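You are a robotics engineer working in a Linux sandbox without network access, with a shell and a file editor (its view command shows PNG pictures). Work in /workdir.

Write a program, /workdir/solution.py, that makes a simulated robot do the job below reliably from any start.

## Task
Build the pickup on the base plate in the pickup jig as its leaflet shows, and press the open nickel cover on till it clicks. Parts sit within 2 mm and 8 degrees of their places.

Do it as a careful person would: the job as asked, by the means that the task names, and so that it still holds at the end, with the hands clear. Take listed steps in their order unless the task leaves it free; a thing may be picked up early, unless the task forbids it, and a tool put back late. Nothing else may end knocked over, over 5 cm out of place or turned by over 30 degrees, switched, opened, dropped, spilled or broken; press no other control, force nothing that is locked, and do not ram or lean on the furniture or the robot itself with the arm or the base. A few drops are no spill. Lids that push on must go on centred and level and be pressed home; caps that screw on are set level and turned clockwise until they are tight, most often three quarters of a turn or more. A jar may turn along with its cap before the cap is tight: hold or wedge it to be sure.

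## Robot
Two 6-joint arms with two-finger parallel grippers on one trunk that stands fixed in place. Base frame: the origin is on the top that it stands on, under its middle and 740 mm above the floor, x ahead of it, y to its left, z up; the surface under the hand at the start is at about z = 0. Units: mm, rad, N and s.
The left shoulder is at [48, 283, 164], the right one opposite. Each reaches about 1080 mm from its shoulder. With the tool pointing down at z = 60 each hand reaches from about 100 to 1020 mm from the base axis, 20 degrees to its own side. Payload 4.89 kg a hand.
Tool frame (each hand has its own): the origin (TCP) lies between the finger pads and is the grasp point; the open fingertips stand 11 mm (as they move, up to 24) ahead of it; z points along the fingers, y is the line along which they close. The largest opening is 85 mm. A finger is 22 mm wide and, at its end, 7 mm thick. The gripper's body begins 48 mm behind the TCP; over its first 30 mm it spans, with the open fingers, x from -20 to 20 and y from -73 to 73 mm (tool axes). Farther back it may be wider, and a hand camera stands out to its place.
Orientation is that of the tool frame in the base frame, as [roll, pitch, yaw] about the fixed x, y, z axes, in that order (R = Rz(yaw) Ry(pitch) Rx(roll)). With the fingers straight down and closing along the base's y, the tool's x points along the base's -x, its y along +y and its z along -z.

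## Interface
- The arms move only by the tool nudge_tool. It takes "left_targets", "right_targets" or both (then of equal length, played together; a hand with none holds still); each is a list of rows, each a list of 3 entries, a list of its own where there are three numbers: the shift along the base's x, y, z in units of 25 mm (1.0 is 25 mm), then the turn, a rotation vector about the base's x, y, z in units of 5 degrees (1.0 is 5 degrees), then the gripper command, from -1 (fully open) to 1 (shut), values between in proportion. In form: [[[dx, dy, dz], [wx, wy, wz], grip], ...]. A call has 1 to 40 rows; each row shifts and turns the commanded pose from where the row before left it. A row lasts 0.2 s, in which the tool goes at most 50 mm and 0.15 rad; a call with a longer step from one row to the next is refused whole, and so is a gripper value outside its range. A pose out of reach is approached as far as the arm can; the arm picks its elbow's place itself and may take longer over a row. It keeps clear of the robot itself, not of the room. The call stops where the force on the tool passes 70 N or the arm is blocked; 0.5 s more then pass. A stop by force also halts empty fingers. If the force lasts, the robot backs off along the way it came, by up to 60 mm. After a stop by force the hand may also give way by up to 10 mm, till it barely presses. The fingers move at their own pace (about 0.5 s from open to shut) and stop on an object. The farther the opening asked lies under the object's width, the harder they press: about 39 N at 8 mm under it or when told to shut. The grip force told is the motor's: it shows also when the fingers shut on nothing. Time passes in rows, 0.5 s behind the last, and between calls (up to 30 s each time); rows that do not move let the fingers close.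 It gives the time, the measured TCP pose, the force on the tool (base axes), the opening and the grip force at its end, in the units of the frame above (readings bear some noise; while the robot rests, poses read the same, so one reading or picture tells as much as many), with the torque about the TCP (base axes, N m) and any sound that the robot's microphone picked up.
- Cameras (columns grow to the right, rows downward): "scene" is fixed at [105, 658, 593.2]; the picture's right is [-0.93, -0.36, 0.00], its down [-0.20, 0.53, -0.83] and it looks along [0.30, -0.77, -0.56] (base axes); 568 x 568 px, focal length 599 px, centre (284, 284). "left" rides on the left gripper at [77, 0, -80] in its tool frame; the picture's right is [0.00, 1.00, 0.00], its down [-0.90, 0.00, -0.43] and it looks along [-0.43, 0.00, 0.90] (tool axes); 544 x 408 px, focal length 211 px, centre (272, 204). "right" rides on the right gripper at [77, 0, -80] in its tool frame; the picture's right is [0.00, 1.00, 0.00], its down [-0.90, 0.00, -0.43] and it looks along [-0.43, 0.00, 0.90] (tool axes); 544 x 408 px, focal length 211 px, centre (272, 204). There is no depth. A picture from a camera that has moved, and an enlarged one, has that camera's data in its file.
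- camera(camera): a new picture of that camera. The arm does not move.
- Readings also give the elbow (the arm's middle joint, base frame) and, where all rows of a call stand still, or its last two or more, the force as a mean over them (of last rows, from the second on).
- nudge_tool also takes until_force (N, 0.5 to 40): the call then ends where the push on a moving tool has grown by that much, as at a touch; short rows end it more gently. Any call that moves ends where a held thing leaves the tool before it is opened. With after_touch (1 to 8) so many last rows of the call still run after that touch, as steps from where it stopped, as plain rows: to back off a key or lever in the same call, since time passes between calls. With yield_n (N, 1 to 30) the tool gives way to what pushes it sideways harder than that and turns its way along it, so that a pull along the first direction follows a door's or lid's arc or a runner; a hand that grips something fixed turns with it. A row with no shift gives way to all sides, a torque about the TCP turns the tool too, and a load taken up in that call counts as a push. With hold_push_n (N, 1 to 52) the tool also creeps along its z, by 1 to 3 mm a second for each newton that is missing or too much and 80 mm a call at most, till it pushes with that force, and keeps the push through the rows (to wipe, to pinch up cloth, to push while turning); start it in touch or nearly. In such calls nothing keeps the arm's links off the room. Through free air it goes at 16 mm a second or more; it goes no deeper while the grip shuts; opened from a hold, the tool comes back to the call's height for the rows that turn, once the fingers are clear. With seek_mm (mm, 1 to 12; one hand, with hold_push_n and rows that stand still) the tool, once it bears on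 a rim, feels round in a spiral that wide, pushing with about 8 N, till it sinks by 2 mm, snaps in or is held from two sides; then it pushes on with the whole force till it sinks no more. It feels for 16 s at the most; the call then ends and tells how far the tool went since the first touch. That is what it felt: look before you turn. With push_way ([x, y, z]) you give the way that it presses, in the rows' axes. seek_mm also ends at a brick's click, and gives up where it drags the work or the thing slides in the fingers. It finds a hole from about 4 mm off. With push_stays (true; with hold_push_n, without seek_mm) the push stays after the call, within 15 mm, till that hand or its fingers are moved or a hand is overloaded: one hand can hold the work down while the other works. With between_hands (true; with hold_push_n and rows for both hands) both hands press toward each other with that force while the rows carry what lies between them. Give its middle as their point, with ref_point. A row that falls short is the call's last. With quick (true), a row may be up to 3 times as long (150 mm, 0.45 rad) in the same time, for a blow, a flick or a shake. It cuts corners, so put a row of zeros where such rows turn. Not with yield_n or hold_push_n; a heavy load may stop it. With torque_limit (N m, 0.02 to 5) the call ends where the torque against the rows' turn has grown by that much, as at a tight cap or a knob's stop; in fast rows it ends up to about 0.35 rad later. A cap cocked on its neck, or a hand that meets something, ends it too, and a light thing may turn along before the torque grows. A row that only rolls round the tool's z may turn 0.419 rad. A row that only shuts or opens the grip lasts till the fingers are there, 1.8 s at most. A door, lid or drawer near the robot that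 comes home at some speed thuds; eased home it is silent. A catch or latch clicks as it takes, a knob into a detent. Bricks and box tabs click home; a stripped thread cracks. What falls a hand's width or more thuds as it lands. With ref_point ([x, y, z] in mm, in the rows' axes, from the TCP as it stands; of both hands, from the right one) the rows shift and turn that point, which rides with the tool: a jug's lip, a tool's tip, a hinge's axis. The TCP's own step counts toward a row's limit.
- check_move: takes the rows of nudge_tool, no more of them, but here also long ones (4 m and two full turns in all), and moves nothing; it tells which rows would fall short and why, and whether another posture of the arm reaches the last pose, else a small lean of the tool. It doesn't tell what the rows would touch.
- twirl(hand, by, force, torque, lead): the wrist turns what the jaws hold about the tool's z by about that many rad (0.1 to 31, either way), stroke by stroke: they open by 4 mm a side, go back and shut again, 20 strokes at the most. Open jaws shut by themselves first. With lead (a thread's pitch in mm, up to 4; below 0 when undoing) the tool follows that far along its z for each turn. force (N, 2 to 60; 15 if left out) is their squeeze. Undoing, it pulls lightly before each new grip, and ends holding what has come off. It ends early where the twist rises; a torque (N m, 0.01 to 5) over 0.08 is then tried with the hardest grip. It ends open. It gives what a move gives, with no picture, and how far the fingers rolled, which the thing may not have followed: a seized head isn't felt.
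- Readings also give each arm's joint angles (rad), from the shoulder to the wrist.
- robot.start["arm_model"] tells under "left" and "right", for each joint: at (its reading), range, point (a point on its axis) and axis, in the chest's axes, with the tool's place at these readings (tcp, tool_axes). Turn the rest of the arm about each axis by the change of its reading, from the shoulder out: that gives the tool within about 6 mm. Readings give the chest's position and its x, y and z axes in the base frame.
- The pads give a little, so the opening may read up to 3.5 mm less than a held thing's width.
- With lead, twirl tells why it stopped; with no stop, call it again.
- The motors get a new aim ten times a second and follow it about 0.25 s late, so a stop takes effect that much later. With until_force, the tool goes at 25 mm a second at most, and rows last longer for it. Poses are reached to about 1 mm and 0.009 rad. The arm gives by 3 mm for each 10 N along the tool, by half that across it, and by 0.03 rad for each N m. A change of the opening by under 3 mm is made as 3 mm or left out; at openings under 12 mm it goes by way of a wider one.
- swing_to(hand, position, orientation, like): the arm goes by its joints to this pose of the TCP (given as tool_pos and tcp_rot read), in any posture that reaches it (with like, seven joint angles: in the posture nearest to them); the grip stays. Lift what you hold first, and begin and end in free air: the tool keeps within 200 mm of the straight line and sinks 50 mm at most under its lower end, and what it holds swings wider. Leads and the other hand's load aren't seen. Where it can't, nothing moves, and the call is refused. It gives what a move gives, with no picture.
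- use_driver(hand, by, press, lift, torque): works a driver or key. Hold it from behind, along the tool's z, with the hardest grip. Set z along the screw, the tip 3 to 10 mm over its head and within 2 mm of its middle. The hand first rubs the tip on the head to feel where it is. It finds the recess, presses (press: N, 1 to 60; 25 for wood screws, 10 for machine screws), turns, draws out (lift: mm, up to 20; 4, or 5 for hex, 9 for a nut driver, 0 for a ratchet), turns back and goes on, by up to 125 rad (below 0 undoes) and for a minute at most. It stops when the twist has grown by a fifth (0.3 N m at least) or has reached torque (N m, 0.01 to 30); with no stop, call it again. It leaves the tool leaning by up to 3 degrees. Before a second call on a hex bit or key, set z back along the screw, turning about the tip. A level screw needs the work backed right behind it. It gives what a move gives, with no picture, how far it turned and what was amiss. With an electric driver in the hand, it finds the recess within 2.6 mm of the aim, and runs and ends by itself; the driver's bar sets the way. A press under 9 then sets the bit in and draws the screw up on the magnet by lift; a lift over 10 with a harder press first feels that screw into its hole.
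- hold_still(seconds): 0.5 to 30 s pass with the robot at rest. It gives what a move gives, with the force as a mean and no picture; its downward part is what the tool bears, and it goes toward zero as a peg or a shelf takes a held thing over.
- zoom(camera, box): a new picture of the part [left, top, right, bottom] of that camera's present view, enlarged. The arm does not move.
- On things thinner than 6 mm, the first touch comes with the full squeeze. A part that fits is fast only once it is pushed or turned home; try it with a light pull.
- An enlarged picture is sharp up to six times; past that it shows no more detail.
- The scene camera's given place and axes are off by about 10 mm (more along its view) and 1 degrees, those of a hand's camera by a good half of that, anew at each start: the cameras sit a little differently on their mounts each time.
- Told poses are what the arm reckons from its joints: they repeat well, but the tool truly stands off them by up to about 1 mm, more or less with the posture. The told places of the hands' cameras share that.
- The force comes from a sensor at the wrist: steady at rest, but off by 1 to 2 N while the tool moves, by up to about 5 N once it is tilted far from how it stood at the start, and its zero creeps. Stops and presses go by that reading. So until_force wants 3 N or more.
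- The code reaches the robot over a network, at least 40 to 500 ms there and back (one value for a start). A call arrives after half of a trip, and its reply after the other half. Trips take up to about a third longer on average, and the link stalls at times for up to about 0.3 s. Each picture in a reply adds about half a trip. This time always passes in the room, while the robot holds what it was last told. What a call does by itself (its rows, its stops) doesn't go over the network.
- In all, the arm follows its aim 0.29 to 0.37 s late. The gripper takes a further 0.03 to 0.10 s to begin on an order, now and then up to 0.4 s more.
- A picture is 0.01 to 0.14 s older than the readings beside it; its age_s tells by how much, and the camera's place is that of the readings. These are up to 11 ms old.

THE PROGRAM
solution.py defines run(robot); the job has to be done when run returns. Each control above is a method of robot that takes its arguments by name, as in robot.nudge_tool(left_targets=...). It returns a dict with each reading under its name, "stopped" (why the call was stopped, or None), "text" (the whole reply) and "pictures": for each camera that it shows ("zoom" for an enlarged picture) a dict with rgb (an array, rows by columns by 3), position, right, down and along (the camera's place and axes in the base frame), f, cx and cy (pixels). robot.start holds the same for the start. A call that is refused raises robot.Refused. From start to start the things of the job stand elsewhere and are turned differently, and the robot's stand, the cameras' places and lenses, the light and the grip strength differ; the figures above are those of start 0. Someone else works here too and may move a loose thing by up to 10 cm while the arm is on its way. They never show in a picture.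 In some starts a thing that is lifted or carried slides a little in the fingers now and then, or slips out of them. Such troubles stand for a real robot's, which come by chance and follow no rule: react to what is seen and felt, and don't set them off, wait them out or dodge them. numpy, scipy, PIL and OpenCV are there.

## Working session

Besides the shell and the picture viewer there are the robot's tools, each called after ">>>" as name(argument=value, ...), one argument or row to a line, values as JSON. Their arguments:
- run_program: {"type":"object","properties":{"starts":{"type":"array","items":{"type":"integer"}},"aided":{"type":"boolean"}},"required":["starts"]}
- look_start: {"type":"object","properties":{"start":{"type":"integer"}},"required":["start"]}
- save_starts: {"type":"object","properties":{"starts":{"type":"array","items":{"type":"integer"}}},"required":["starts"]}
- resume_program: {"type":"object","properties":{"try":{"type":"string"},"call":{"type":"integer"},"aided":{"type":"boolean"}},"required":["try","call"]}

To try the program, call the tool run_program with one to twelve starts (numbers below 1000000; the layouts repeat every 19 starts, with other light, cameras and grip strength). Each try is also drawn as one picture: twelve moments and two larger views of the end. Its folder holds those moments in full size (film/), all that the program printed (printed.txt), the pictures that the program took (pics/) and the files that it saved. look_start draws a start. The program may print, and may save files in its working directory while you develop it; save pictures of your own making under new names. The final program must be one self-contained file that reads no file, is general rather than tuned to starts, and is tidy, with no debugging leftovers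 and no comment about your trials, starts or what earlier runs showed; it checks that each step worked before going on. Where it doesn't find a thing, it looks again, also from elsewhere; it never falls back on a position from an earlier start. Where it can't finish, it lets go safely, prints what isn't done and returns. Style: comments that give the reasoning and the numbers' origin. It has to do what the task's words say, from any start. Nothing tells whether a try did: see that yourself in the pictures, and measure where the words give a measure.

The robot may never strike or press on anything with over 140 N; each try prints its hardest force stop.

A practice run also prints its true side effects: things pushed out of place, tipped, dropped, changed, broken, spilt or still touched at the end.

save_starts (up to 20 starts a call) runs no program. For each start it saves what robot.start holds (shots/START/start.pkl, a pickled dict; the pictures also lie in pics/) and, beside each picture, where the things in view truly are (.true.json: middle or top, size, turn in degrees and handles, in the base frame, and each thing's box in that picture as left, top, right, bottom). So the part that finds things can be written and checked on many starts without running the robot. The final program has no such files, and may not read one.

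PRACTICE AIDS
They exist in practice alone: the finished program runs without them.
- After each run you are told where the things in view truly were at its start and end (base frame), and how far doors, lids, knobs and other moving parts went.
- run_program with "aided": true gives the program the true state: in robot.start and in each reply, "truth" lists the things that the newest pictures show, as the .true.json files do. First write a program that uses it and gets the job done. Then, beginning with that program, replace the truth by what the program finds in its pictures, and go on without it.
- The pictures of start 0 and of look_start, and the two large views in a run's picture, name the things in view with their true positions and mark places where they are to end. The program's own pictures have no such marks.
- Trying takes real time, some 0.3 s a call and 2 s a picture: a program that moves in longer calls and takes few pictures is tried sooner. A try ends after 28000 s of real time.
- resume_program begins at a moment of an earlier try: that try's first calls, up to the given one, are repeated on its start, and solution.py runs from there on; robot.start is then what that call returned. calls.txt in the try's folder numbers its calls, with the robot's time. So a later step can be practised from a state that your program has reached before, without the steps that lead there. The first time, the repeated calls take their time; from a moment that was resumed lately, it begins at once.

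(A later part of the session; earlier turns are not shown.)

```bash
cd /workdir; cat dev/vis.py
```

```text
# ---------------------------------------------------------------------------------------------------------------------
# What the things look like. Their metal mirrors the room, so they are told by their edges rather than their colour.
# A shape is an array with a row for each point on an edge: its place, then the edge's direction there.

POLES = np.arange(-25.0, 26.0, 10.0)  # six poles along a coil, 10 mm apart
LYING = turn([np.pi / 2, 0, 0])


def line(a, b, count, trim=0.5):
    a, b = np.array(a, float), np.array(b, float)
    way = (b - a) / np.linalg.norm(b - a)
    return np.c_[np.linspace(a + trim * way, b - trim * way, count), np.tile(way, (count, 1))]


def arc(centre, radius, count, start=0.0, end=2 * np.pi):
    a = start + (np.arange(count) + 0.5) / count * (end - start)
    flat = np.zeros(count)
    return np.c_[np.c_[np.cos(a), np.sin(a), flat] * radius + centre, -np.sin(a), np.cos(a), flat]


def outline(a, b, radius, counts, z=0.0):
    """A rounded rectangle of half sizes a and b; counts are the points on an end, a side and a corner."""
    across, along, corner = counts
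    edges = []
    for k, (i, j) in enumerate(((1, 1), (-1, 1), (-1, -1), (1, -1))):
        edges.append(arc([i * (a - radius), j * (b - radius), z], radius, corner, k * np.pi / 2, (k + 1) * np.pi / 2))
    for s in (1, -1):
        edges.append(line([s * a, -s * b, z], [s * a, s * b, z], along, radius + 0.6))
        edges.append(line([s * a, s * b, z], [-s * a, s * b, z], across, radius + 0.6))
    return np.vstack(edges)


def flanks(centre, radius, low, high, eye, count):
    """The two sides of an upright cylinder as they show from eye."""
    way = np.array([eye[1] - centre[1], centre[0] - eye[0]])
    way *= radius / max(np.linalg.norm(way), 1e-9)
    return np.vstack([line([*(centre + way), low], [*(centre + way), high], count),
                      line([*(centre - way), high], [*(centre - way), low], count)])


def placed(edges, pos, axes):
    return np.c_[edges[:, :3] @ axes.T + pos, edges[:, 3:] @ axes.T]


def plate_edges(eye):
    """The base plate, 41.2 x 72.8 mm, and the four pins that take the coils."""
    pins = [flanks(np.array([a * 9.0, b * 30.5]), 1.17, 1.2, 9.3, eye, 10) for a in (-1, 1) for b in (-1, 1)]
    return np.vstack([outline(20.58, 36.38, 0.4, (20, 36, 0))] + pins)


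def coil_edges(pole=0.0, lift=0.0):
    """A coil's flange, 17.7 x 68 mm, with its pin holes and, given their radius, its screw heads or slug holes."""
    poles = [arc([0, y, lift], pole, 14) for y in POLES if pole]
    pin_holes = [arc([0, y, 0], 1.56, 8) for y in (-30.5, 30.5)]
    return np.vstack([outline(8.86, 34.0, 8.2, (1, 20, 6))] + poles + pin_holes)


def tipped_coil_edges(eye):
    """A coil on its side: the upper rims of its two 1.4 mm flanges, and the winding's ends between them."""
    rim = np.array([edge for edge in outline(8.86, 34.0, 8.2, (1, 10, 3)) if edge[0] > 1])
    flanges = [placed(rim, [u, 0, -8.86], turn([0, -np.pi / 2, 0])) for u in (-5.5, -4.1, 4.1, 5.5)]
    return np.vstack(flanges + [line([-4, v, -8.86], [4, v, -8.86], 12) for v in (-33.3, 33.3)])


def cover_edges(window):
    """The cover's rim, 41.3 x 73 mm, and its opening, which lies at the bottom when the cover is overturned."""
    return np.r_[outline(20.67, 36.5, 4.1, (14, 24, 3)), outline(15.67, 32.35, 2.0, (14, 24, 2), window)]


def slug_edges(eye):
    """A slug, 4.9 x 14 mm with 0.8 mm chamfers, about its middle: the ends and sides that show from eye."""
    near, side = np.copysign(1.0, eye[2]), np.arctan2(eye[1], eye[0])
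    end_on = abs(eye[2]) / np.linalg.norm(eye)
    end = [arc([0, 0, 7 * near], 1.6, 14), arc([0, 0, 6.2 * near], 2.44, 14)]
    sides = [flanks(np.zeros(2), 2.44, -6.2, 6.2, eye, 12), arc([0, 0, -6.2 * near], 2.44, 8, side - 1.1, side + 1.1)]
    if end_on > 0.6:
        return np.vstack(end if end_on > 0.99 else end + sides)
    return np.vstack(sides + [arc([0, 0, 7 * near], 1.6, 6, side + 1.9, side + 4.4),
                              arc([0, 0, 6.2 * near], 2.44, 6, side - 1.0, side + 1.0),
                              arc([0, 0, -7 * near], 1.6, 6, side - 1.2, side + 1.2)])


def standing_slug_edges(eye):
    return slug_edges(eye + 7 * UP) - [0, 0, 7, 0, 0, 0]


def finger_edges(eye):
    """The camera-side faces of both fingers, 22 mm wide and 20 mm open, from the middle between their tips."""
    edges = [line([11, s * y, 8], [11, s * y, 35], 14) for s in (-1, 1) for y in (11.6, 16.6)]
    return np.vstack(edges + [line([11, s * 11.6, z], [11, s * 16.6, z], 8) for s in (-1, 1) for z in (4.0, 37.5)])


# Each shape as a function of the camera's place in the thing's frame.
EDGES = {
    # The jig's board, 80 x 127 mm and 14 mm under the plate's top, with the plate in its middle.
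    "jig": lambda eye: np.r_[outline(40.0, 63.5, 1.0, (14, 22, 0), -14.0), outline(20.58, 36.38, 0.4, (8, 14, 0))],
    "plate": plate_edges,
    "plate's free half": lambda eye: np.array([edge for edge in plate_edges(eye) if edge[0] < -2]),
    "fingers": finger_edges,
    "magnet": lambda eye: outline(6.25, 31.0, 0.2, (10, 20, 0)),
    "spacer": lambda eye: outline(4.04, 27.0, 0.2, (10, 20, 0)),
    "black coil": lambda eye: coil_edges(2.83, 0.4),
    "cream coil": lambda eye: coil_edges(2.68, 0.0),
    "cover": lambda eye: cover_edges(0.0),
    "slug": standing_slug_edges,
    "held slug": lambda eye: np.array([edge for edge in standing_slug_edges(eye) if not -9 < edge[2] < 0]),
    "slug top": lambda eye: np.r_[arc([0, 0, 0], 1.6, 14), arc([0, 0, -0.8], 2.44, 14)],
    # The ways in which a fallen part can come to lie.
    "tumbled slug": lambda eye: placed(slug_edges(eye @ LYING), 0, LYING),
    "tipped magnet": lambda eye: outline(2.0, 31.0, 0.2, (8, 20, 0)),
    "tipped spacer": lambda eye: outline(2.0, 27.0, 0.2, (8, 20, 0)),
    "tipped coil": tipped_coil_edges,
    "tipped cover": lambda eye: outline(8.55, 35.7, 0.2, (12, 24, 0)),
    "overturned coil": lambda eye: coil_edges(),
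    "overturned cover": lambda eye: cover_edges(-16.5),
}


# ---------------------------------------------------------------------------------------------------------------------
# Finding shapes in pictures: match searches coarsely, fit then settles on the edges to a fraction of a pixel.

def flatten(view, centre, half, cell):
    """The picture redrawn on a level grid round centre, as if seen from straight above: grid, image, what shows."""
    ticks = [np.arange(-n, n + 1) * cell for n in np.ceil(np.broadcast_to(half, 2) / cell).astype(int)]
    grid = np.stack(np.meshgrid(*ticks, [0.0], indexing="ij"), -1)[:, :, 0] + centre
    pixels = view.project(grid).astype(np.float32)
    coarser = cell * view.f / max((centre - view.eye) @ view.axes[:, 2], 50.0)  # pixels to a cell; blur against alias
    image = cv2.GaussianBlur(view.image, (0, 0), 0.4 * coarser) if coarser > 1.4 else view.image
    flat = cv2.remap(image, pixels[..., 0], pixels[..., 1], cv2.INTER_LINEAR, borderMode=cv2.BORDER_REPLICATE)
    return grid, flat, view.shows(grid)


def directions(flat, faint=0.15):
    """Edge directions as doubled angles, so light on dark equals dark on light; of length 1 once well over faint."""
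    gx, gy = cv2.Sobel(flat, -1, 0, 1, scale=1 / 8), cv2.Sobel(flat, -1, 1, 0, scale=1 / 8)
    field = np.dstack([(gx * gx - gy * gy).sum(2), (2 * gx * gy).sum(2)])
    return field / (np.linalg.norm(field, axis=2, keepdims=True) + np.float32(faint ** 2))


def match(views, kind, centre, half, turns, cell, count=1):
    """The count best poses within half of centre, at its height. The score is 1 where all edges run as the shape's."""
    centre = np.asarray(centre, float)
    rim = int(np.ceil((20 if "slug" in kind else 90 if kind == "jig" else 48) / cell))  # the shape's reach, in cells
    scores = 0
    for view in views:
        grid, flat, shown = flatten(view, centre, np.add(half, rim * cell), cell)
        field = directions(flat) * shown[..., None]
        maps = []
        for axes in turns:
            # Points above or below the grid are cast onto it along their lines of sight.
            edges = placed(EDGES[kind](axes.T @ (view.eye - centre)), centre, axes)
            a, b = (view.eye + (p - view.eye) * (centre[2] - view.eye[2]) / (p[:, 2:] - view.eye[2]) - centre
                    for p in (edges[:, :3], edges[:, :3] + 0.05 * edges[:, 3:]))
            along = (b - a)[:, :2] @ [1, 1j]
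            doubled = -(along / (np.abs(along) + 1e-12)) ** 2 / len(along)
            stamp = np.zeros((2 * rim + 1, 2 * rim + 1, 2), np.float32)
            cells = np.clip(np.round(a[:, :2] / cell).astype(int) + rim, 0, 2 * rim)
            np.add.at(stamp, tuple(cells.T), np.c_[doubled.real, doubled.imag])
            maps.append(cv2.matchTemplate(field, stamp, cv2.TM_CCORR))
        scores = scores + np.array(maps) / len(views)
    peaks, which = scores.max(0), scores.argmax(0)
    found = []
    for _ in range(count):
        i, j = np.unravel_index(peaks.argmax(), peaks.shape)
        found.append(Pose(grid[i + rim, j + rim], turns[which[i, j]], peaks[i, j]))
        cv2.circle(peaks, (int(j), int(i)), int(10 / cell), -1.0, -1)  # within 10 mm it would be the same thing again
    return found


def nearest_edges(view, pixels, normals, reach):
    """For each pixel: how far along its normal the likeliest edge within reach lies, and a weight from 0 to 1."""
    steps = np.arange(-reach - 2, reach + 2.01, 0.5)
    along = np.c_[-normals[:, 1], normals[:, 0]]
    profile = 0
    for side in (-1.5, 0, 1.5):  # three cuts side by side average the grain out
        at = (pixels[:, None] + steps[:, None] * normals[:, None] + side * along[:, None]).astype(np.float32)
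        profile = profile + cv2.remap(view.image, at[..., 0], at[..., 1], cv2.INTER_LINEAR,
                                      borderMode=cv2.BORDER_REPLICATE) / 3
    slope, steps = np.linalg.norm(profile[:, 2:] - profile[:, :-2], axis=2), steps[1:-1]
    middle = slope[:, 1:-1]
    peaks = (middle >= slope[:, :-2]) & (middle > slope[:, 2:])
    merit = peaks * np.sqrt(middle) * np.exp(-0.5 * (steps[1:-1] / reach) ** 2)  # strong and near
    chosen, rows = merit.argmax(1) + 1, np.arange(len(pixels))
    a, b, c = (slope[rows, chosen + k] for k in (-1, 0, 1))
    offsets = steps[chosen] + 0.25 * (a - c) / np.minimum(a - 2 * b + c, -1e-6)  # the top of a parabola through them
    return offsets, np.clip((b - 0.12) / 0.3, 0, 1) * (merit.max(1) > 0)  # grain alone gives slopes of about 0.1


def adjust(model, spread, views, reaches):
    """The x with which the edges model(x, view) lie on those of the pictures, and the share that lies within a pixel.

    spread is how far each entry of x is expected to be off (0 holds it). There is a round for each of the reaches.
    """
    spread = np.array(spread, float)
    free = np.flatnonzero(spread)
    x = np.zeros(len(spread))
    for reach in reaches:
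        slopes, offsets, weights = [], [], []
        for view in views:
            edges = model(x, view)
            pixels = view.project(edges[:, :3])
            along = view.project(edges[:, :3] + 0.05 * edges[:, 3:]) - pixels
            normals = np.c_[along[:, 1], -along[:, 0]] / (np.linalg.norm(along, axis=1, keepdims=True) + 1e-12)
            shown = view.shows(edges[:, :3])
            offset, weight = nearest_edges(view, pixels, normals, reach)
            nudged = [view.project(model(x + 1e-3 * spread * (np.arange(len(x)) == i), view)[:, :3]) for i in free]
            slopes.append((1e3 * ((np.array(nudged) - pixels) * normals).sum(2)).T[shown])
            offsets.append(offset[shown])
            weights.append(weight[shown])
        slopes, offsets, weights = np.vstack(slopes), np.concatenate(offsets), np.concatenate(weights)
        step = np.zeros(len(free))
        for _ in range(8):  # reweighted least squares: the edges of shadows and reflections drop out
            w = weights / (1 + ((offsets - slopes @ step) / max(0.5, reach / 4)) ** 2) ** 2
            step = np.linalg.solve((slopes.T * w) @ slopes + np.eye(len(free)),
                                   (slopes.T * w) @ offsets - x[free] / spread[free])
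        x[free] += step * spread[free]
    agree = (np.abs(offsets - slopes @ step) < 1.0) * weights
    return x, agree.sum() / max(len(agree), 20)


def fit(views, kind, pose, spread, reaches=(5, 3, 2, 2)):
    """Refines a pose. spread: its expected errors along the base's axes (mm), then about its own (rad)."""
    shapes = {view: EDGES[kind](pose.axes.T @ (view.eye - pose.pos)) for view in views}

    def moved(x):
        return pose.pos + x[:3], pose.axes @ turn(x[3:])

    x, quality = adjust(lambda x, view: placed(shapes[view], *moved(x)), spread, views, reaches)
    return Pose(*moved(x), quality)


def triangulate(views, kind, pose):
    """The pose where the lines of sight of two views pass each other.

    The told arm poses are off by up to 1 mm, so the lines miss; the second camera is shifted to make them meet.
    """
    alone = [best(fit([view], kind, Pose(pose.at(u, v, 0), pose.axes), [1, 1, 0, 0, 0, 0.03], (3, 2, 2))
                  for u in (0, -1, 1) for v in (0, -1, 1)) for view in views]
    rays = [(view.eye - part.pos) / (view.eye - part.pos)[2] for view, part in zip(views, alone)]
    apart, parallax = alone[1].pos - alone[0].pos, rays[0] - rays[1]
    higher = apart @ parallax / (parallax @ parallax + 1e-3)
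    views[1].eye = views[1].eye - (apart - higher * parallax)
    return Pose(alone[0].pos + higher * rays[0], alone[0].axes)


def glints(view, centre, half):
    """Spots under 7 mm across that stand out in blue, as steel does on wood: from afar a slug has hardly an outline."""
    grid, flat, shown = flatten(view, centre, half, 0.5)
    blue = ndimage.gaussian_filter(flat[..., 2], 1.5)
    shine = blue / ndimage.grey_opening(blue, 15)
    return grid[shown & (shine > 1.12) & (shine == ndimage.maximum_filter(shine, 21))]


def colours(view, points):
    pixels = view.project(np.asarray(points, float)).astype(np.float32)[None]
    return cv2.remap(view.image, pixels[..., 0], pixels[..., 1], cv2.INTER_LINEAR,
                     borderMode=cv2.BORDER_REPLICATE)[0] ** 2 - 8


def colour(view, points):
    return np.median(colours(view, points), axis=0)


def blueness(rgb):
    """Blue over red. Only ratios of it are used, since the cameras' colour casts differ."""
    return (rgb[..., 2] + 5) / (rgb[..., 0] + 5)
```

```bash
cd /workdir; sed -n 1,420p dev/job.py
```

```text
Size = namedtuple("Size", "half_width half_length height depth")
SIZES = {"magnet": Size(6.25, 31.0, 4.0, 4.4), "spacer": Size(4.0, 27.0, 4.0, 4.4),
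         "black coil": Size(8.87, 34.0, 11.0, 8.8), "cream coil": Size(8.87, 34.0, 11.0, 8.8),
         "cover": Size(20.67, 36.5, 17.1, 12.0), "slug": Size(2.44, 2.44, 14.0, 5.0),
         "tumbled slug": Size(2.44, 7.0, 2.44, 5.4),
         "tipped magnet": Size(2.0, 31.0, 12.5, 8.0), "tipped spacer": Size(2.0, 27.0, 8.0, 7.0),
         "tipped coil": Size(5.5, 34.0, 17.7, 14.0), "tipped cover": Size(8.55, 36.5, 41.3, 18.0),
         "overturned coil": Size(8.87, 34.0, 11.0, 8.8), "overturned cover": Size(20.67, 36.5, 17.1, 12.0)}
MISHAPS = {"magnet": ("tipped magnet",), "spacer": ("tipped spacer",), "black coil": ("tipped coil", "overturned coil"),
           "cream coil": ("tipped coil", "overturned coil"), "cover": ("overturned cover", "tipped cover"), "slug": ("tumbled slug",)}

Sighting = namedtuple("Sighting", "kind pose view flat")
Step = namedtuple("Step", "kind place entry covers")
MAGNET = Step("magnet", (0, 0, 4), 3, ())
SPACERS = tuple(Step("spacer", (u, 0, 4), 11, ()) for u in (-12.6, 12.6))
BLACK_COIL = Step("black coil", (9, 0, 15), 7, (MAGNET,) + SPACERS)
CREAM_COIL = Step("cream coil", (-9, 0, 15), 7, SPACERS[:1])
SLUGS = tuple(Step("slug", (0, v, 3), 11, ()) for v in POLES.tolist())
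COVER = Step("cover", (0, 0, 18.5), 17, SLUGS)
STEPS = (MAGNET, *SPACERS, BLACK_COIL, CREAM_COIL, *SLUGS, COVER)

PLATE_TOP = 26.0
RACK_TOP = 14.0
TRAVEL = 95.0
CALIBRATION_POSES = ((0, 0, 0, 0, 130), (0, 0, 0, 70, 55), (0, 0, 0, 0, 55), (0, -25, 0, 0, 60), (0, 0, 22, 20, 60),
                     (0, 0, -22, 20, 60), (-90, 0, 0, 20, 55), (90, 0, 0, 20, 55), (180, 0, 0, 20, 55))
SLANTS = ((0, 0, 0), (0.12, 0, 0), (-0.12, 0, 0), (0.24, 0, 0), (-0.24, 0, 0))
ROLLS = ((0, 0.25, 0), (0, -0.25, 0))
AIMS = ((0, 0, 0), (0, 0, 0), (0.7, 0, 0), (-0.7, 0, 0), (0, 0.7, 0), (0, -0.7, 0))


def turns_near(axes, span, step):
    return [about_z(a) @ axes for a in np.arange(-span, span + 0.01, step)]


def turns_of(kind, yaw=0.0, span=88, step=4):
    if kind == "tumbled slug":
        return [axes for tilt in (-0.8, 0, 0.8) for axes in turns_near(about_z(yaw) @ turn([tilt, 0, 0]), span, 2 * step)]
    return [np.eye(3)] if kind == "slug" else turns_near(about_z(yaw), span, step)


def flat_distance(a, b):
    return np.hypot(a[0] - b[0], a[1] - b[1])


def blueness(rgb):
    return (rgb[..., 2] + 5) / (rgb[..., 0] + 5)


def rise_above(kind, part):
    return np.abs(part.axes[2, 1:]) @ [7, 2.44] if kind == "tumbled slug" else 0.0


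class Grip:
    def __init__(self, kind, twist, pitch, offset, depth, doubt=0.0, usual=False):
        self.kind, self.twist, self.pitch, self.offset = kind, twist, pitch, offset
        self.depth, self.doubt, self.usual = depth, doubt, usual
        self.width = 2 * SIZES[kind][0 if twist % 180 else 1]
        self.opening = min(85, self.width + 9)

    def pose(self, part):
        yaw = yaw_of(part.axes) + self.twist
        edge = 11 if self.pitch > 0 else -11
        corner = part.pos + tool_axes(yaw)[:, 0] * (edge - self.offset) + UP * (rise_above(self.kind, part) - self.depth)
        axes = tool_axes(yaw, self.pitch)
        return corner - axes @ [edge, 0, fingertip(self.width - 1)], axes

    def footprint(self, part):
        u, v = np.meshgrid(np.arange(-13.0, 13.1, 0.5), np.arange(-1.0, 12.1, 0.5) + self.opening / 2)
        feet = np.vstack([np.c_[u.ravel() - self.offset, s * v.ravel()] for s in (-1, 1)])
        feet = feet @ tool_axes(yaw_of(part.axes) + self.twist)[:2, :2].T
        return tuple(np.round(feet / 0.8 + 80).astype(int).T)


class Job:
    def __init__(self, robot):
        self.hands = [Hand(robot, side) for side in ("left", "right")]
        self.hand = self.plate = self.coil = self.held = self.last_seen = self.yard = None
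        self.to_do, self.insertions = list(STEPS), Counter()
        self.tiles, self.guesses, self.surveys = [], {}, 0

    # Setting up

    def set_up(self):
        self.plate = self.find_jig()
        self.hand, idle = sorted(self.hands, key=lambda hand: abs(flat_distance(self.plate.pos, hand.base) - 580)
                                 + 40 * (hand.side == "right"))
        side = np.sign(idle.base[1])
        if not idle.move([-190, side * 850, 400], tool_axes(side * 90)):
            raise Stuck("the idle arm did not get out of the way")
        if not any(self.calibrate() and self.tie_to_fingers() for _ in range(3)):
            raise Stuck("the hand camera could not be calibrated")
        self.bench = self.plate.pos[2] - PLATE_TOP

    def find_jig(self):
        for x, y in ((330, 200), (400, 480), (450, 120)):
            for hand in self.hands:
                hand.move(hand.keep_off(np.array([x, np.sign(hand.base[1]) * y, 400]), 330), DOWN)
            seen = [(guess, hand) for hand in self.hands for guess in match(
                [hand.picture()], "jig", [400, hand.pos[1], PLATE_TOP], [260, 480], turns_of("jig"), 2.0, 2)]
            for guess, hand in sorted(seen, key=lambda item: -item[0].score):
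                view = hand.look(guess.pos, 345)
                jig = match([view], "jig", guess.pos, 30, turns_near(guess.axes, 6, 2), 1.0)[0]
                for half_turn in (0, 180):
                    jig.axes = jig.axes @ about_z(half_turn)
                    lead = colours(view, [jig.at(u, v, -5) for u in range(22, 36) for v in range(-66, -36, 2)])
                    if jig.score > 0.55 and np.mean(lead[:, 0] > 2 * lead[:, 1]) > 0.1:
                        return jig
        raise Stuck("the pickup jig was not found")

    def calibrate(self):
        hand = self.hand
        hand.open_to(85)
        hand.overlook(self.plate.pos, [*self.plate.pos[:2], 340])
        start = match([hand.look(self.plate.pos, 345)], "jig", self.plate.pos, 45, turns_near(self.plate.axes, 4, 1), 1.0)[0]
        corners = outline(20.58, 36.38, 0.4, (2, 2, 0))
        spread = np.array([5, 5, 5, 0.015, 0.015, 0.015, 20, 20, 5, 0.05])
        views, sightings, x = [], [], np.zeros(10)

        def plate(x):
            return start.pos + x[6:9], turn(UP * x[9]) @ start.axes

        def misses(x):
            for view in views:
                view.set_mount(x[:6])
            shape = placed(corners, *plate(x))[:, :3]
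            return np.concatenate([(v.project(shape) - s).ravel() / 3 for v, s in zip(views, sightings)] + [x / spread])

        for yaw, pitch, roll, ahead, back in CALIBRATION_POSES:
            pos, axes = plate(x)
            tool = tool_axes(yaw, pitch, roll)
            if abs(wrap(yaw - hand.heading(pos))) > 160 or not self.go(pos + about_z(yaw) @ [ahead, 0, 0] - back * tool[:, 2], tool):
                continue
            view = hand.look(pos, 130)
            found = best(match([view], "plate", pos + UP * dz, 24, turns_near(axes, 2, 1), 0.4)[0] for dz in range(-9, 10, 3))
            if found.score > 0.45:
                views.append(view)
                sightings.append(view.project(placed(corners, found.pos, found.axes)[:, :3]))
                x = least_squares(misses, x, loss="soft_l1", x_scale=spread).x
                hand.mount = x[:6]
        if len(views) < 6:
            return False

        def model(dx, view):
            view.set_mount((x + dx)[:6])
            pos, axes = plate(x + dx)
            return placed(plate_edges(axes.T @ (view.eye - pos)), pos, axes)

        dx, quality = adjust(model, spread, views, (5, 3, 2, 2))
        hand.mount, self.plate = (x + dx)[:6], Pose(*plate(x + dx), quality)
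        return quality > 0.55

    def tie_to_fingers(self):
        hand = self.hand
        self.travel(self.plate.pos + [20, 0, 0], DOWN)
        hand.open_to(20)
        axes = hand.axes @ np.diag([1.0, -1.0, -1.0])
        tips = Pose(hand.pos + hand.axes[:, 2] * fingertip(hand.width), axes)
        view = hand.look(tips.at(11, 0, 18), 80)
        seen = best(fit([view], "fingers", Pose(tips.at(x, y, 0), axes), [1, 1, 0, 0, 0, 0], (8, 5, 3))
                    for x in np.arange(-3.6, 4, 1.2) for y in np.arange(-3.6, 4, 1.2))
        if seen.score < 0.6:
            return False
        hand.mount[:3] -= (seen.pos - tips.pos) @ hand.axes @ CAMERA_AXES
        self.plate.pos -= seen.pos - tips.pos
        return True

    # Moving about

    def go(self, pos, axes):
        return self.hand.reaches((pos, axes)) and self.hand.move(pos, axes)

    def rise(self):
        if self.hand.pos[2] < TRAVEL - 10:
            self.hand.move([*self.hand.aim[:2], TRAVEL], step=15)

    def travel(self, pos, axes):
        self.rise()
        return self.go(np.r_[pos[:2], TRAVEL], axes)

    def lower(self, pos, force=4.0, step=4.0):
        self.hand.move(pos, step=step, until_force=force)
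        return self.hand.pos[2] - pos[2]

    # Finding parts

    def overlook(self, point, eye, span):
        self.rise()
        self.hand.overlook(point, np.minimum(eye, [self.plate.pos[0] + 130, np.inf, np.inf]))
        return self.hand.look(point, span)

    def tile(self, point, share):
        point = np.r_[point[:2], self.bench]
        return point, self.overlook(point, np.r_[(self.plate.pos + share * (point - self.plate.pos))[:2], 360], 345)

    def survey(self):
        shift = np.array([[0, 0, 0], [-30, 50, 0], [-50, -50, 0]])[self.surveys % 3]
        self.tiles = [self.tile(self.plate.pos + [x, way * y, 0] + shift, 0.6)
                      for x, way in ((130, 1), (-20, -1), (-170, 1)) for y in (-240, 0, 240)]
        self.wood = np.median([view.rgb[::8, ::8] for _, view in self.tiles], axis=(0, 1, 2))
        self.guesses, self.surveys = {}, self.surveys + 1

    def on_paper(self, view, point, kind):
        ring = arc(point, SIZES[kind].half_length + 12, 36)[:, :3]
        return np.mean(blueness(colours(view, ring)) > 1.3 * blueness(self.wood)) > 0.5

    def shiny(self, view, part, kind):
        length = SIZES[kind].half_length - 1
        seen = colours(view, [part.at(u, v, 0) for u in (-1, 0, 1) for v in np.linspace(-length, length, 7)])
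        lit = seen[np.argsort(seen[:, 2])[-4]]
        around = np.percentile(colours(view, arc(part.pos, 10, 24)[:, :3])[:, 2], 30)
        return lit[2] > 1.1 * around and blueness(lit) > 1.2 * blueness(self.wood)

    def candidates(self, kind, tiles):
        small = "slug" in kind
        found = []
        for point, view in tiles:
            centre = point + UP * SIZES[kind].height
            if small:
                seen = [match([view], kind, spot, SIZES[kind].half_length, turns_of(kind), 0.5)[0]
                        for spot in glints(view, centre, [125, 175]) if not self.on_paper(view, spot, kind)]
                found += [(part, view.eye) for part in seen if part.score > 0.45 and self.shiny(view, part, kind)]
            else:
                seen = [part for floor in (0, RACK_TOP, 30)
                        for part in match([view], kind, centre + UP * floor, [110, 150], turns_of(kind), 1.0, 3)]
                found += [(part, view.eye) for part in seen if part.score > 0.6 and not self.on_paper(view, part.pos, kind)]
        distinct = []
        for part, eye in sorted(found, key=lambda item: -item[0].score):
            if all(flat_distance(part.pos, other.pos) > (6 if small else 14) for other, _ in distinct):
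                distinct.append((part, eye))
        return distinct[:(24 if small else 6) if len(tiles) > 1 else 4]

    def confirm(self, kind, guess, eye):
        small = "slug" in kind
        aside = about_z(60 + 30 * (self.surveys % 3)) @ np.r_[guess.pos[:2] - self.hand.base, 0]
        aside *= np.copysign(100, aside @ (self.plate.pos - guess.pos)) / np.linalg.norm(aside)
        views = [self.overlook(guess.pos, np.r_[guess.pos[:2], 260] + shift, 110 if small else 170) for shift in (0, aside)]
        turns = turns_of(kind, yaw_of(guess.axes), 16 if small else 4, 2)
        if not small:
            leans = SLANTS + (ROLLS if SIZES[kind].half_width > 8 else ())
            turns = [axes @ turn(lean) for axes in turns for lean in leans]
        heights = self.bench + SIZES[kind].height + np.arange(0, 43, 2 if small else 3.5)
        ray, cell = (guess.pos - eye) / (guess.pos - eye)[2], 0.35 if small else 0.6
        found = best(match(views, kind, eye + ray * (z - eye[2]), 7, turns, cell)[0] for z in heights)
        turning = {"slug": [0, 0, 0], "tumbled slug": [0.3, 0, 0.2]}.get(kind, [0.1, 0.1, 0.05])
        part = fit(views, kind, triangulate(views, kind, found), [1, 1, 2] + turning)
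        if part.score < 0.62 or not self.looks_like(kind, part, views):
            return None
        built_in = [self.seat(step).pos for step in STEPS if step not in self.to_do and (step.kind == "slug") == small]
        if any(np.linalg.norm((part.pos - pos) / ([3, 3, 10] if small else [7.5, 7.5, 3.5])) < 1 for pos in built_in):
            return None
        level = np.eye(3) if kind == "slug" else about_z(yaw_of(part.axes))
        for floor in (0, RACK_TOP) if kind in ("magnet", "spacer") else (0,):
            top = self.bench + floor + SIZES[kind].height
            if abs(part.pos[2] - top) < 3 and part.axes[2, 2] > 0.98:
                part = fit(views[:1], kind, Pose([*part.pos[:2], top], level), [1, 1, 0, 0, 0, turning[2]], (3, 2))
                return Sighting(kind, part, views[0], True)
        return Sighting(kind, part, views[0], False)

    def looks_like(self, kind, part, views):
        def colour(offsets):
            return np.median(colours(views[0], [part.at(u, v + w, 0) for v in POLES for u, w in offsets]), axis=0)

        def rival(shape):
            return fit(views, shape, part, [0.3, 0.3, 0.5, 0, 0, 0], (3, 2)).score

        middle = colour([(-1, -1), (-1, 1), (1, -1), (1, 1)])
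        if "slug" in kind:
            return self.shiny(views[0], part, kind)
        if kind in ("cover", "overturned cover"):
            return part.score > rival("overturned cover" if kind == "cover" else "cover")
        if kind == "tipped cover":
            return part.score > 0.75
        if kind == "overturned coil":
            return rival("cream coil") < 0.68
        if kind == "tipped coil":
            return middle[0] > 1.45 * middle[1]
        if "coil" in kind:
            return (middle.sum() < 0.75 * colour([(-5.5, 0), (5.5, 0)]).sum()) == (kind == "cream coil")
        if "spacer" in kind:
            return middle.sum() > 0.9 * self.wood.sum()
        return "magnet" not in kind or blueness(middle) > 1.25 * blueness(self.wood)

    def first_confirmed(self, kinds, tiles, guesses):
        for least in (0.7, 0.0):
            for kind in kinds:
                if kind not in guesses:
                    guesses[kind] = self.candidates(kind, tiles)
                while guesses[kind] and guesses[kind][0][0].score > least:
                    seen = self.confirm(kind, *guesses[kind].pop(0))
                    if seen:
                        return seen
        return None

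    def find(self, kind):
        kinds = (kind,) + MISHAPS[kind]
        seen = self.last_seen is not None and self.first_confirmed(kinds, [self.tile(self.last_seen, 0.9)], {})
        for search in range(4):
            if not seen:
                if search or not self.tiles:
                    self.survey()
                seen = self.first_confirmed(kinds, self.tiles, self.guesses)
        if not seen:
            raise Stuck("no %s was found" % kind)
        return seen

    def measure(self, kind, part, half, least, view=None):
        small = "slug" in kind
        view = view or self.hand.look(part.pos, 45 if small else 105)
        turning = kind != "slug" and kind != "slug top"
        turns = turns_near(part.axes, 4, 1) if turning else [part.axes]
        found = match([view], kind, part.pos, half, turns, 0.15 if small else 0.3)[0]
        if found.score < least:
            return None
        return fit([view], kind, found, [1, 1, 0, 0, 0, 0.03 * turning], (4, 3, 2))

    def free_spot(self, length):
        centre = np.r_[self.plate.pos[:2], self.bench]
        busy = True
        if not self.tiles:
            self.survey()
        for point, view in self.tiles:
            grid, flat, shown = flatten(view, centre, (220, 320), 2.0)
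            here = shown & (np.abs(grid - point)[..., :2] < [90, 140]).all(-1)
            busy = np.where(here, np.linalg.norm(directions(flat, 0.33), axis=2) > 0.5, busy)
        busy = ndimage.binary_opening(busy, np.ones((2, 2)))
        busy[[0, -1]] = busy[:, [0, -1]] = True
        room = 2.0 * ndimage.distance_transform_edt(~busy)
        spots = []
        for spot in grid[::5, ::5].reshape(-1, 3):
            if not 340 < flat_distance(spot, self.hand.base) < 780:
                continue
            for swing in range(-60, 61, 15) if length else [0]:
                yaw = self.hand.heading(spot) + swing
                line_of = spot + np.outer(np.linspace(0, length, 9), about_z(yaw)[:, 0])
                cells = np.clip(np.round((line_of - grid[0, 0])[:, :2] / 2).astype(int), 0, np.array(room.shape) - 1)
                if line_of[:, 0].max() < centre[0] + 120:
                    merit = min(room[tuple(cells.T)].min(), 60) - flat_distance(spot, centre) / 100 - abs(swing) / 30
                    spots.append((merit, spot, yaw))
        return [(spot, yaw) for _, spot, yaw in sorted(spots, key=lambda item: -item[0])]

    # Taking parts

    def grips(self, seen, offset):
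        kind, part = seen.kind, seen.pose
        depth = 2 * rise_above(kind, part) + 0.5 if kind == "tumbled slug" else SIZES[kind].depth
        doubt = 0.0 if seen.flat else 2.0
        costs = {}
        for twist in range(-180, 180, 15 if kind == "slug" else 90):
            usual = seen.flat and (kind == "slug" or (twist % 180 == 90) == (kind in ("magnet", "tumbled slug")))
            grips = [Grip(kind, twist, 0, offset * usual, depth, doubt, usual)]
            grips += [Grip(kind, twist, pitch, 7 * np.sign(pitch), depth, doubt) for pitch in (-12, -24, -36, 12, 22)]
            if twist % 180 == 0 and kind != "slug":
                edge = 9.7 if kind == "tumbled slug" else 12.5
                grips += [Grip(kind, twist, 0, side * edge, depth, doubt, usual and side * offset > 0) for side in (-1, 1)]
            for grip in grips:
                pos, axes = grip.pose(part)
                wrist = flat_distance(pos - 240 * axes[:, 2], self.hand.base)
                if abs(wrap(yaw_of(axes) - self.hand.heading(pos))) < 155 and 255 < wrist < 930:
                    overhang = max(0, (pos + 100 * axes[:, 0] - self.plate.pos)[0] - 200)
                    slant = abs(part.axes[2, 0 if twist % 180 else 1])
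                    costs[grip] = (0.4 * (not grip.usual) + abs(grip.pitch) / 150 + abs(grip.offset - offset) / 50
                                   + abs(yaw_of(axes)) / 3000 + overhang / 50 + 2 * slant)
        return costs

    def can_reach(self, pos, axes):
        return self.hand.reaches((np.r_[pos[:2], TRAVEL], axes), (pos, axes))

    def take(self, seen, offset):
        part, costs = seen.pose, self.grips(seen, offset)
        _, flat, _ = flatten(seen.view, part.pos - UP * 0.3 * SIZES[seen.kind].height, 64, 0.8)
        clutter, blocked = np.linalg.norm(directions(flat, 0.3), axis=2), 0
        while costs and blocked < 6:
            grip = min(costs, key=lambda grip: costs[grip] + clutter[grip.footprint(part)].mean())
            del costs[grip]
            if self.can_reach(*grip.pose(part)):
                if self.grasp(grip, part):
                    return grip
                clutter[grip.footprint(part)] += 0.6
                blocked += 1
        raise Lost("the fingers found no room round the %s" % seen.kind)

    def grasp(self, grip, part):
        hand, kind, depth = self.hand, grip.kind, grip.depth
        self.travel(*grip.pose(part))
        hand.open_to(grip.opening)
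        part = self.measure(kind, part, 3.5, 0.6)
        if part:
            if self.lower(grip.pose(part)[0] + UP * (depth + 9)) > 2:
                return False
            part = self.measure(kind, part, 4.0, 0.5)
        if not part:
            raise Lost("the %s is no longer there" % kind)
        pos, axes = grip.pose(part)
        hand.move(pos + UP * (depth + 6), axes)
        if self.lower(pos - UP * grip.doubt, step=1.2) > max(1.3, depth - 5) + 2 * grip.doubt:
            return False
        hand.open_to(grip.width - (4.5 if depth < 6 else 10))
        if hand.squeeze < 5 or abs(hand.width - grip.width) > 2.5:
            raise Lost("the fingers did not close on the %s" % kind)
        turned = about_z(yaw_of(hand.axes) - grip.twist)
        self.held, hand.loaded = Pose((part.pos - hand.pos) @ hand.axes * [1, 0, 1], hand.axes.T @ turned), True
        hand.move(hand.aim + UP * 8, step=3)
        return True

    def release(self, margin=8.0):
        hand = self.hand
        self.held, hand.loaded = None, False
        hand.open_to(hand.width + margin)
        hand.move(hand.aim + UP * 20, step=5)

    def set_down(self, spot, axes, margin=8.0):
        hand = self.hand
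        lowest = max(-(axes @ [edge, 0, fingertip(hand.width)])[2] for edge in (-11, 11))
        pos = spot + UP * lowest
        self.travel(pos, axes)
        if self.lower(pos + UP * 20) < 1.5:
            self.lower(pos - UP * 2, 3.0, 0.8)
```

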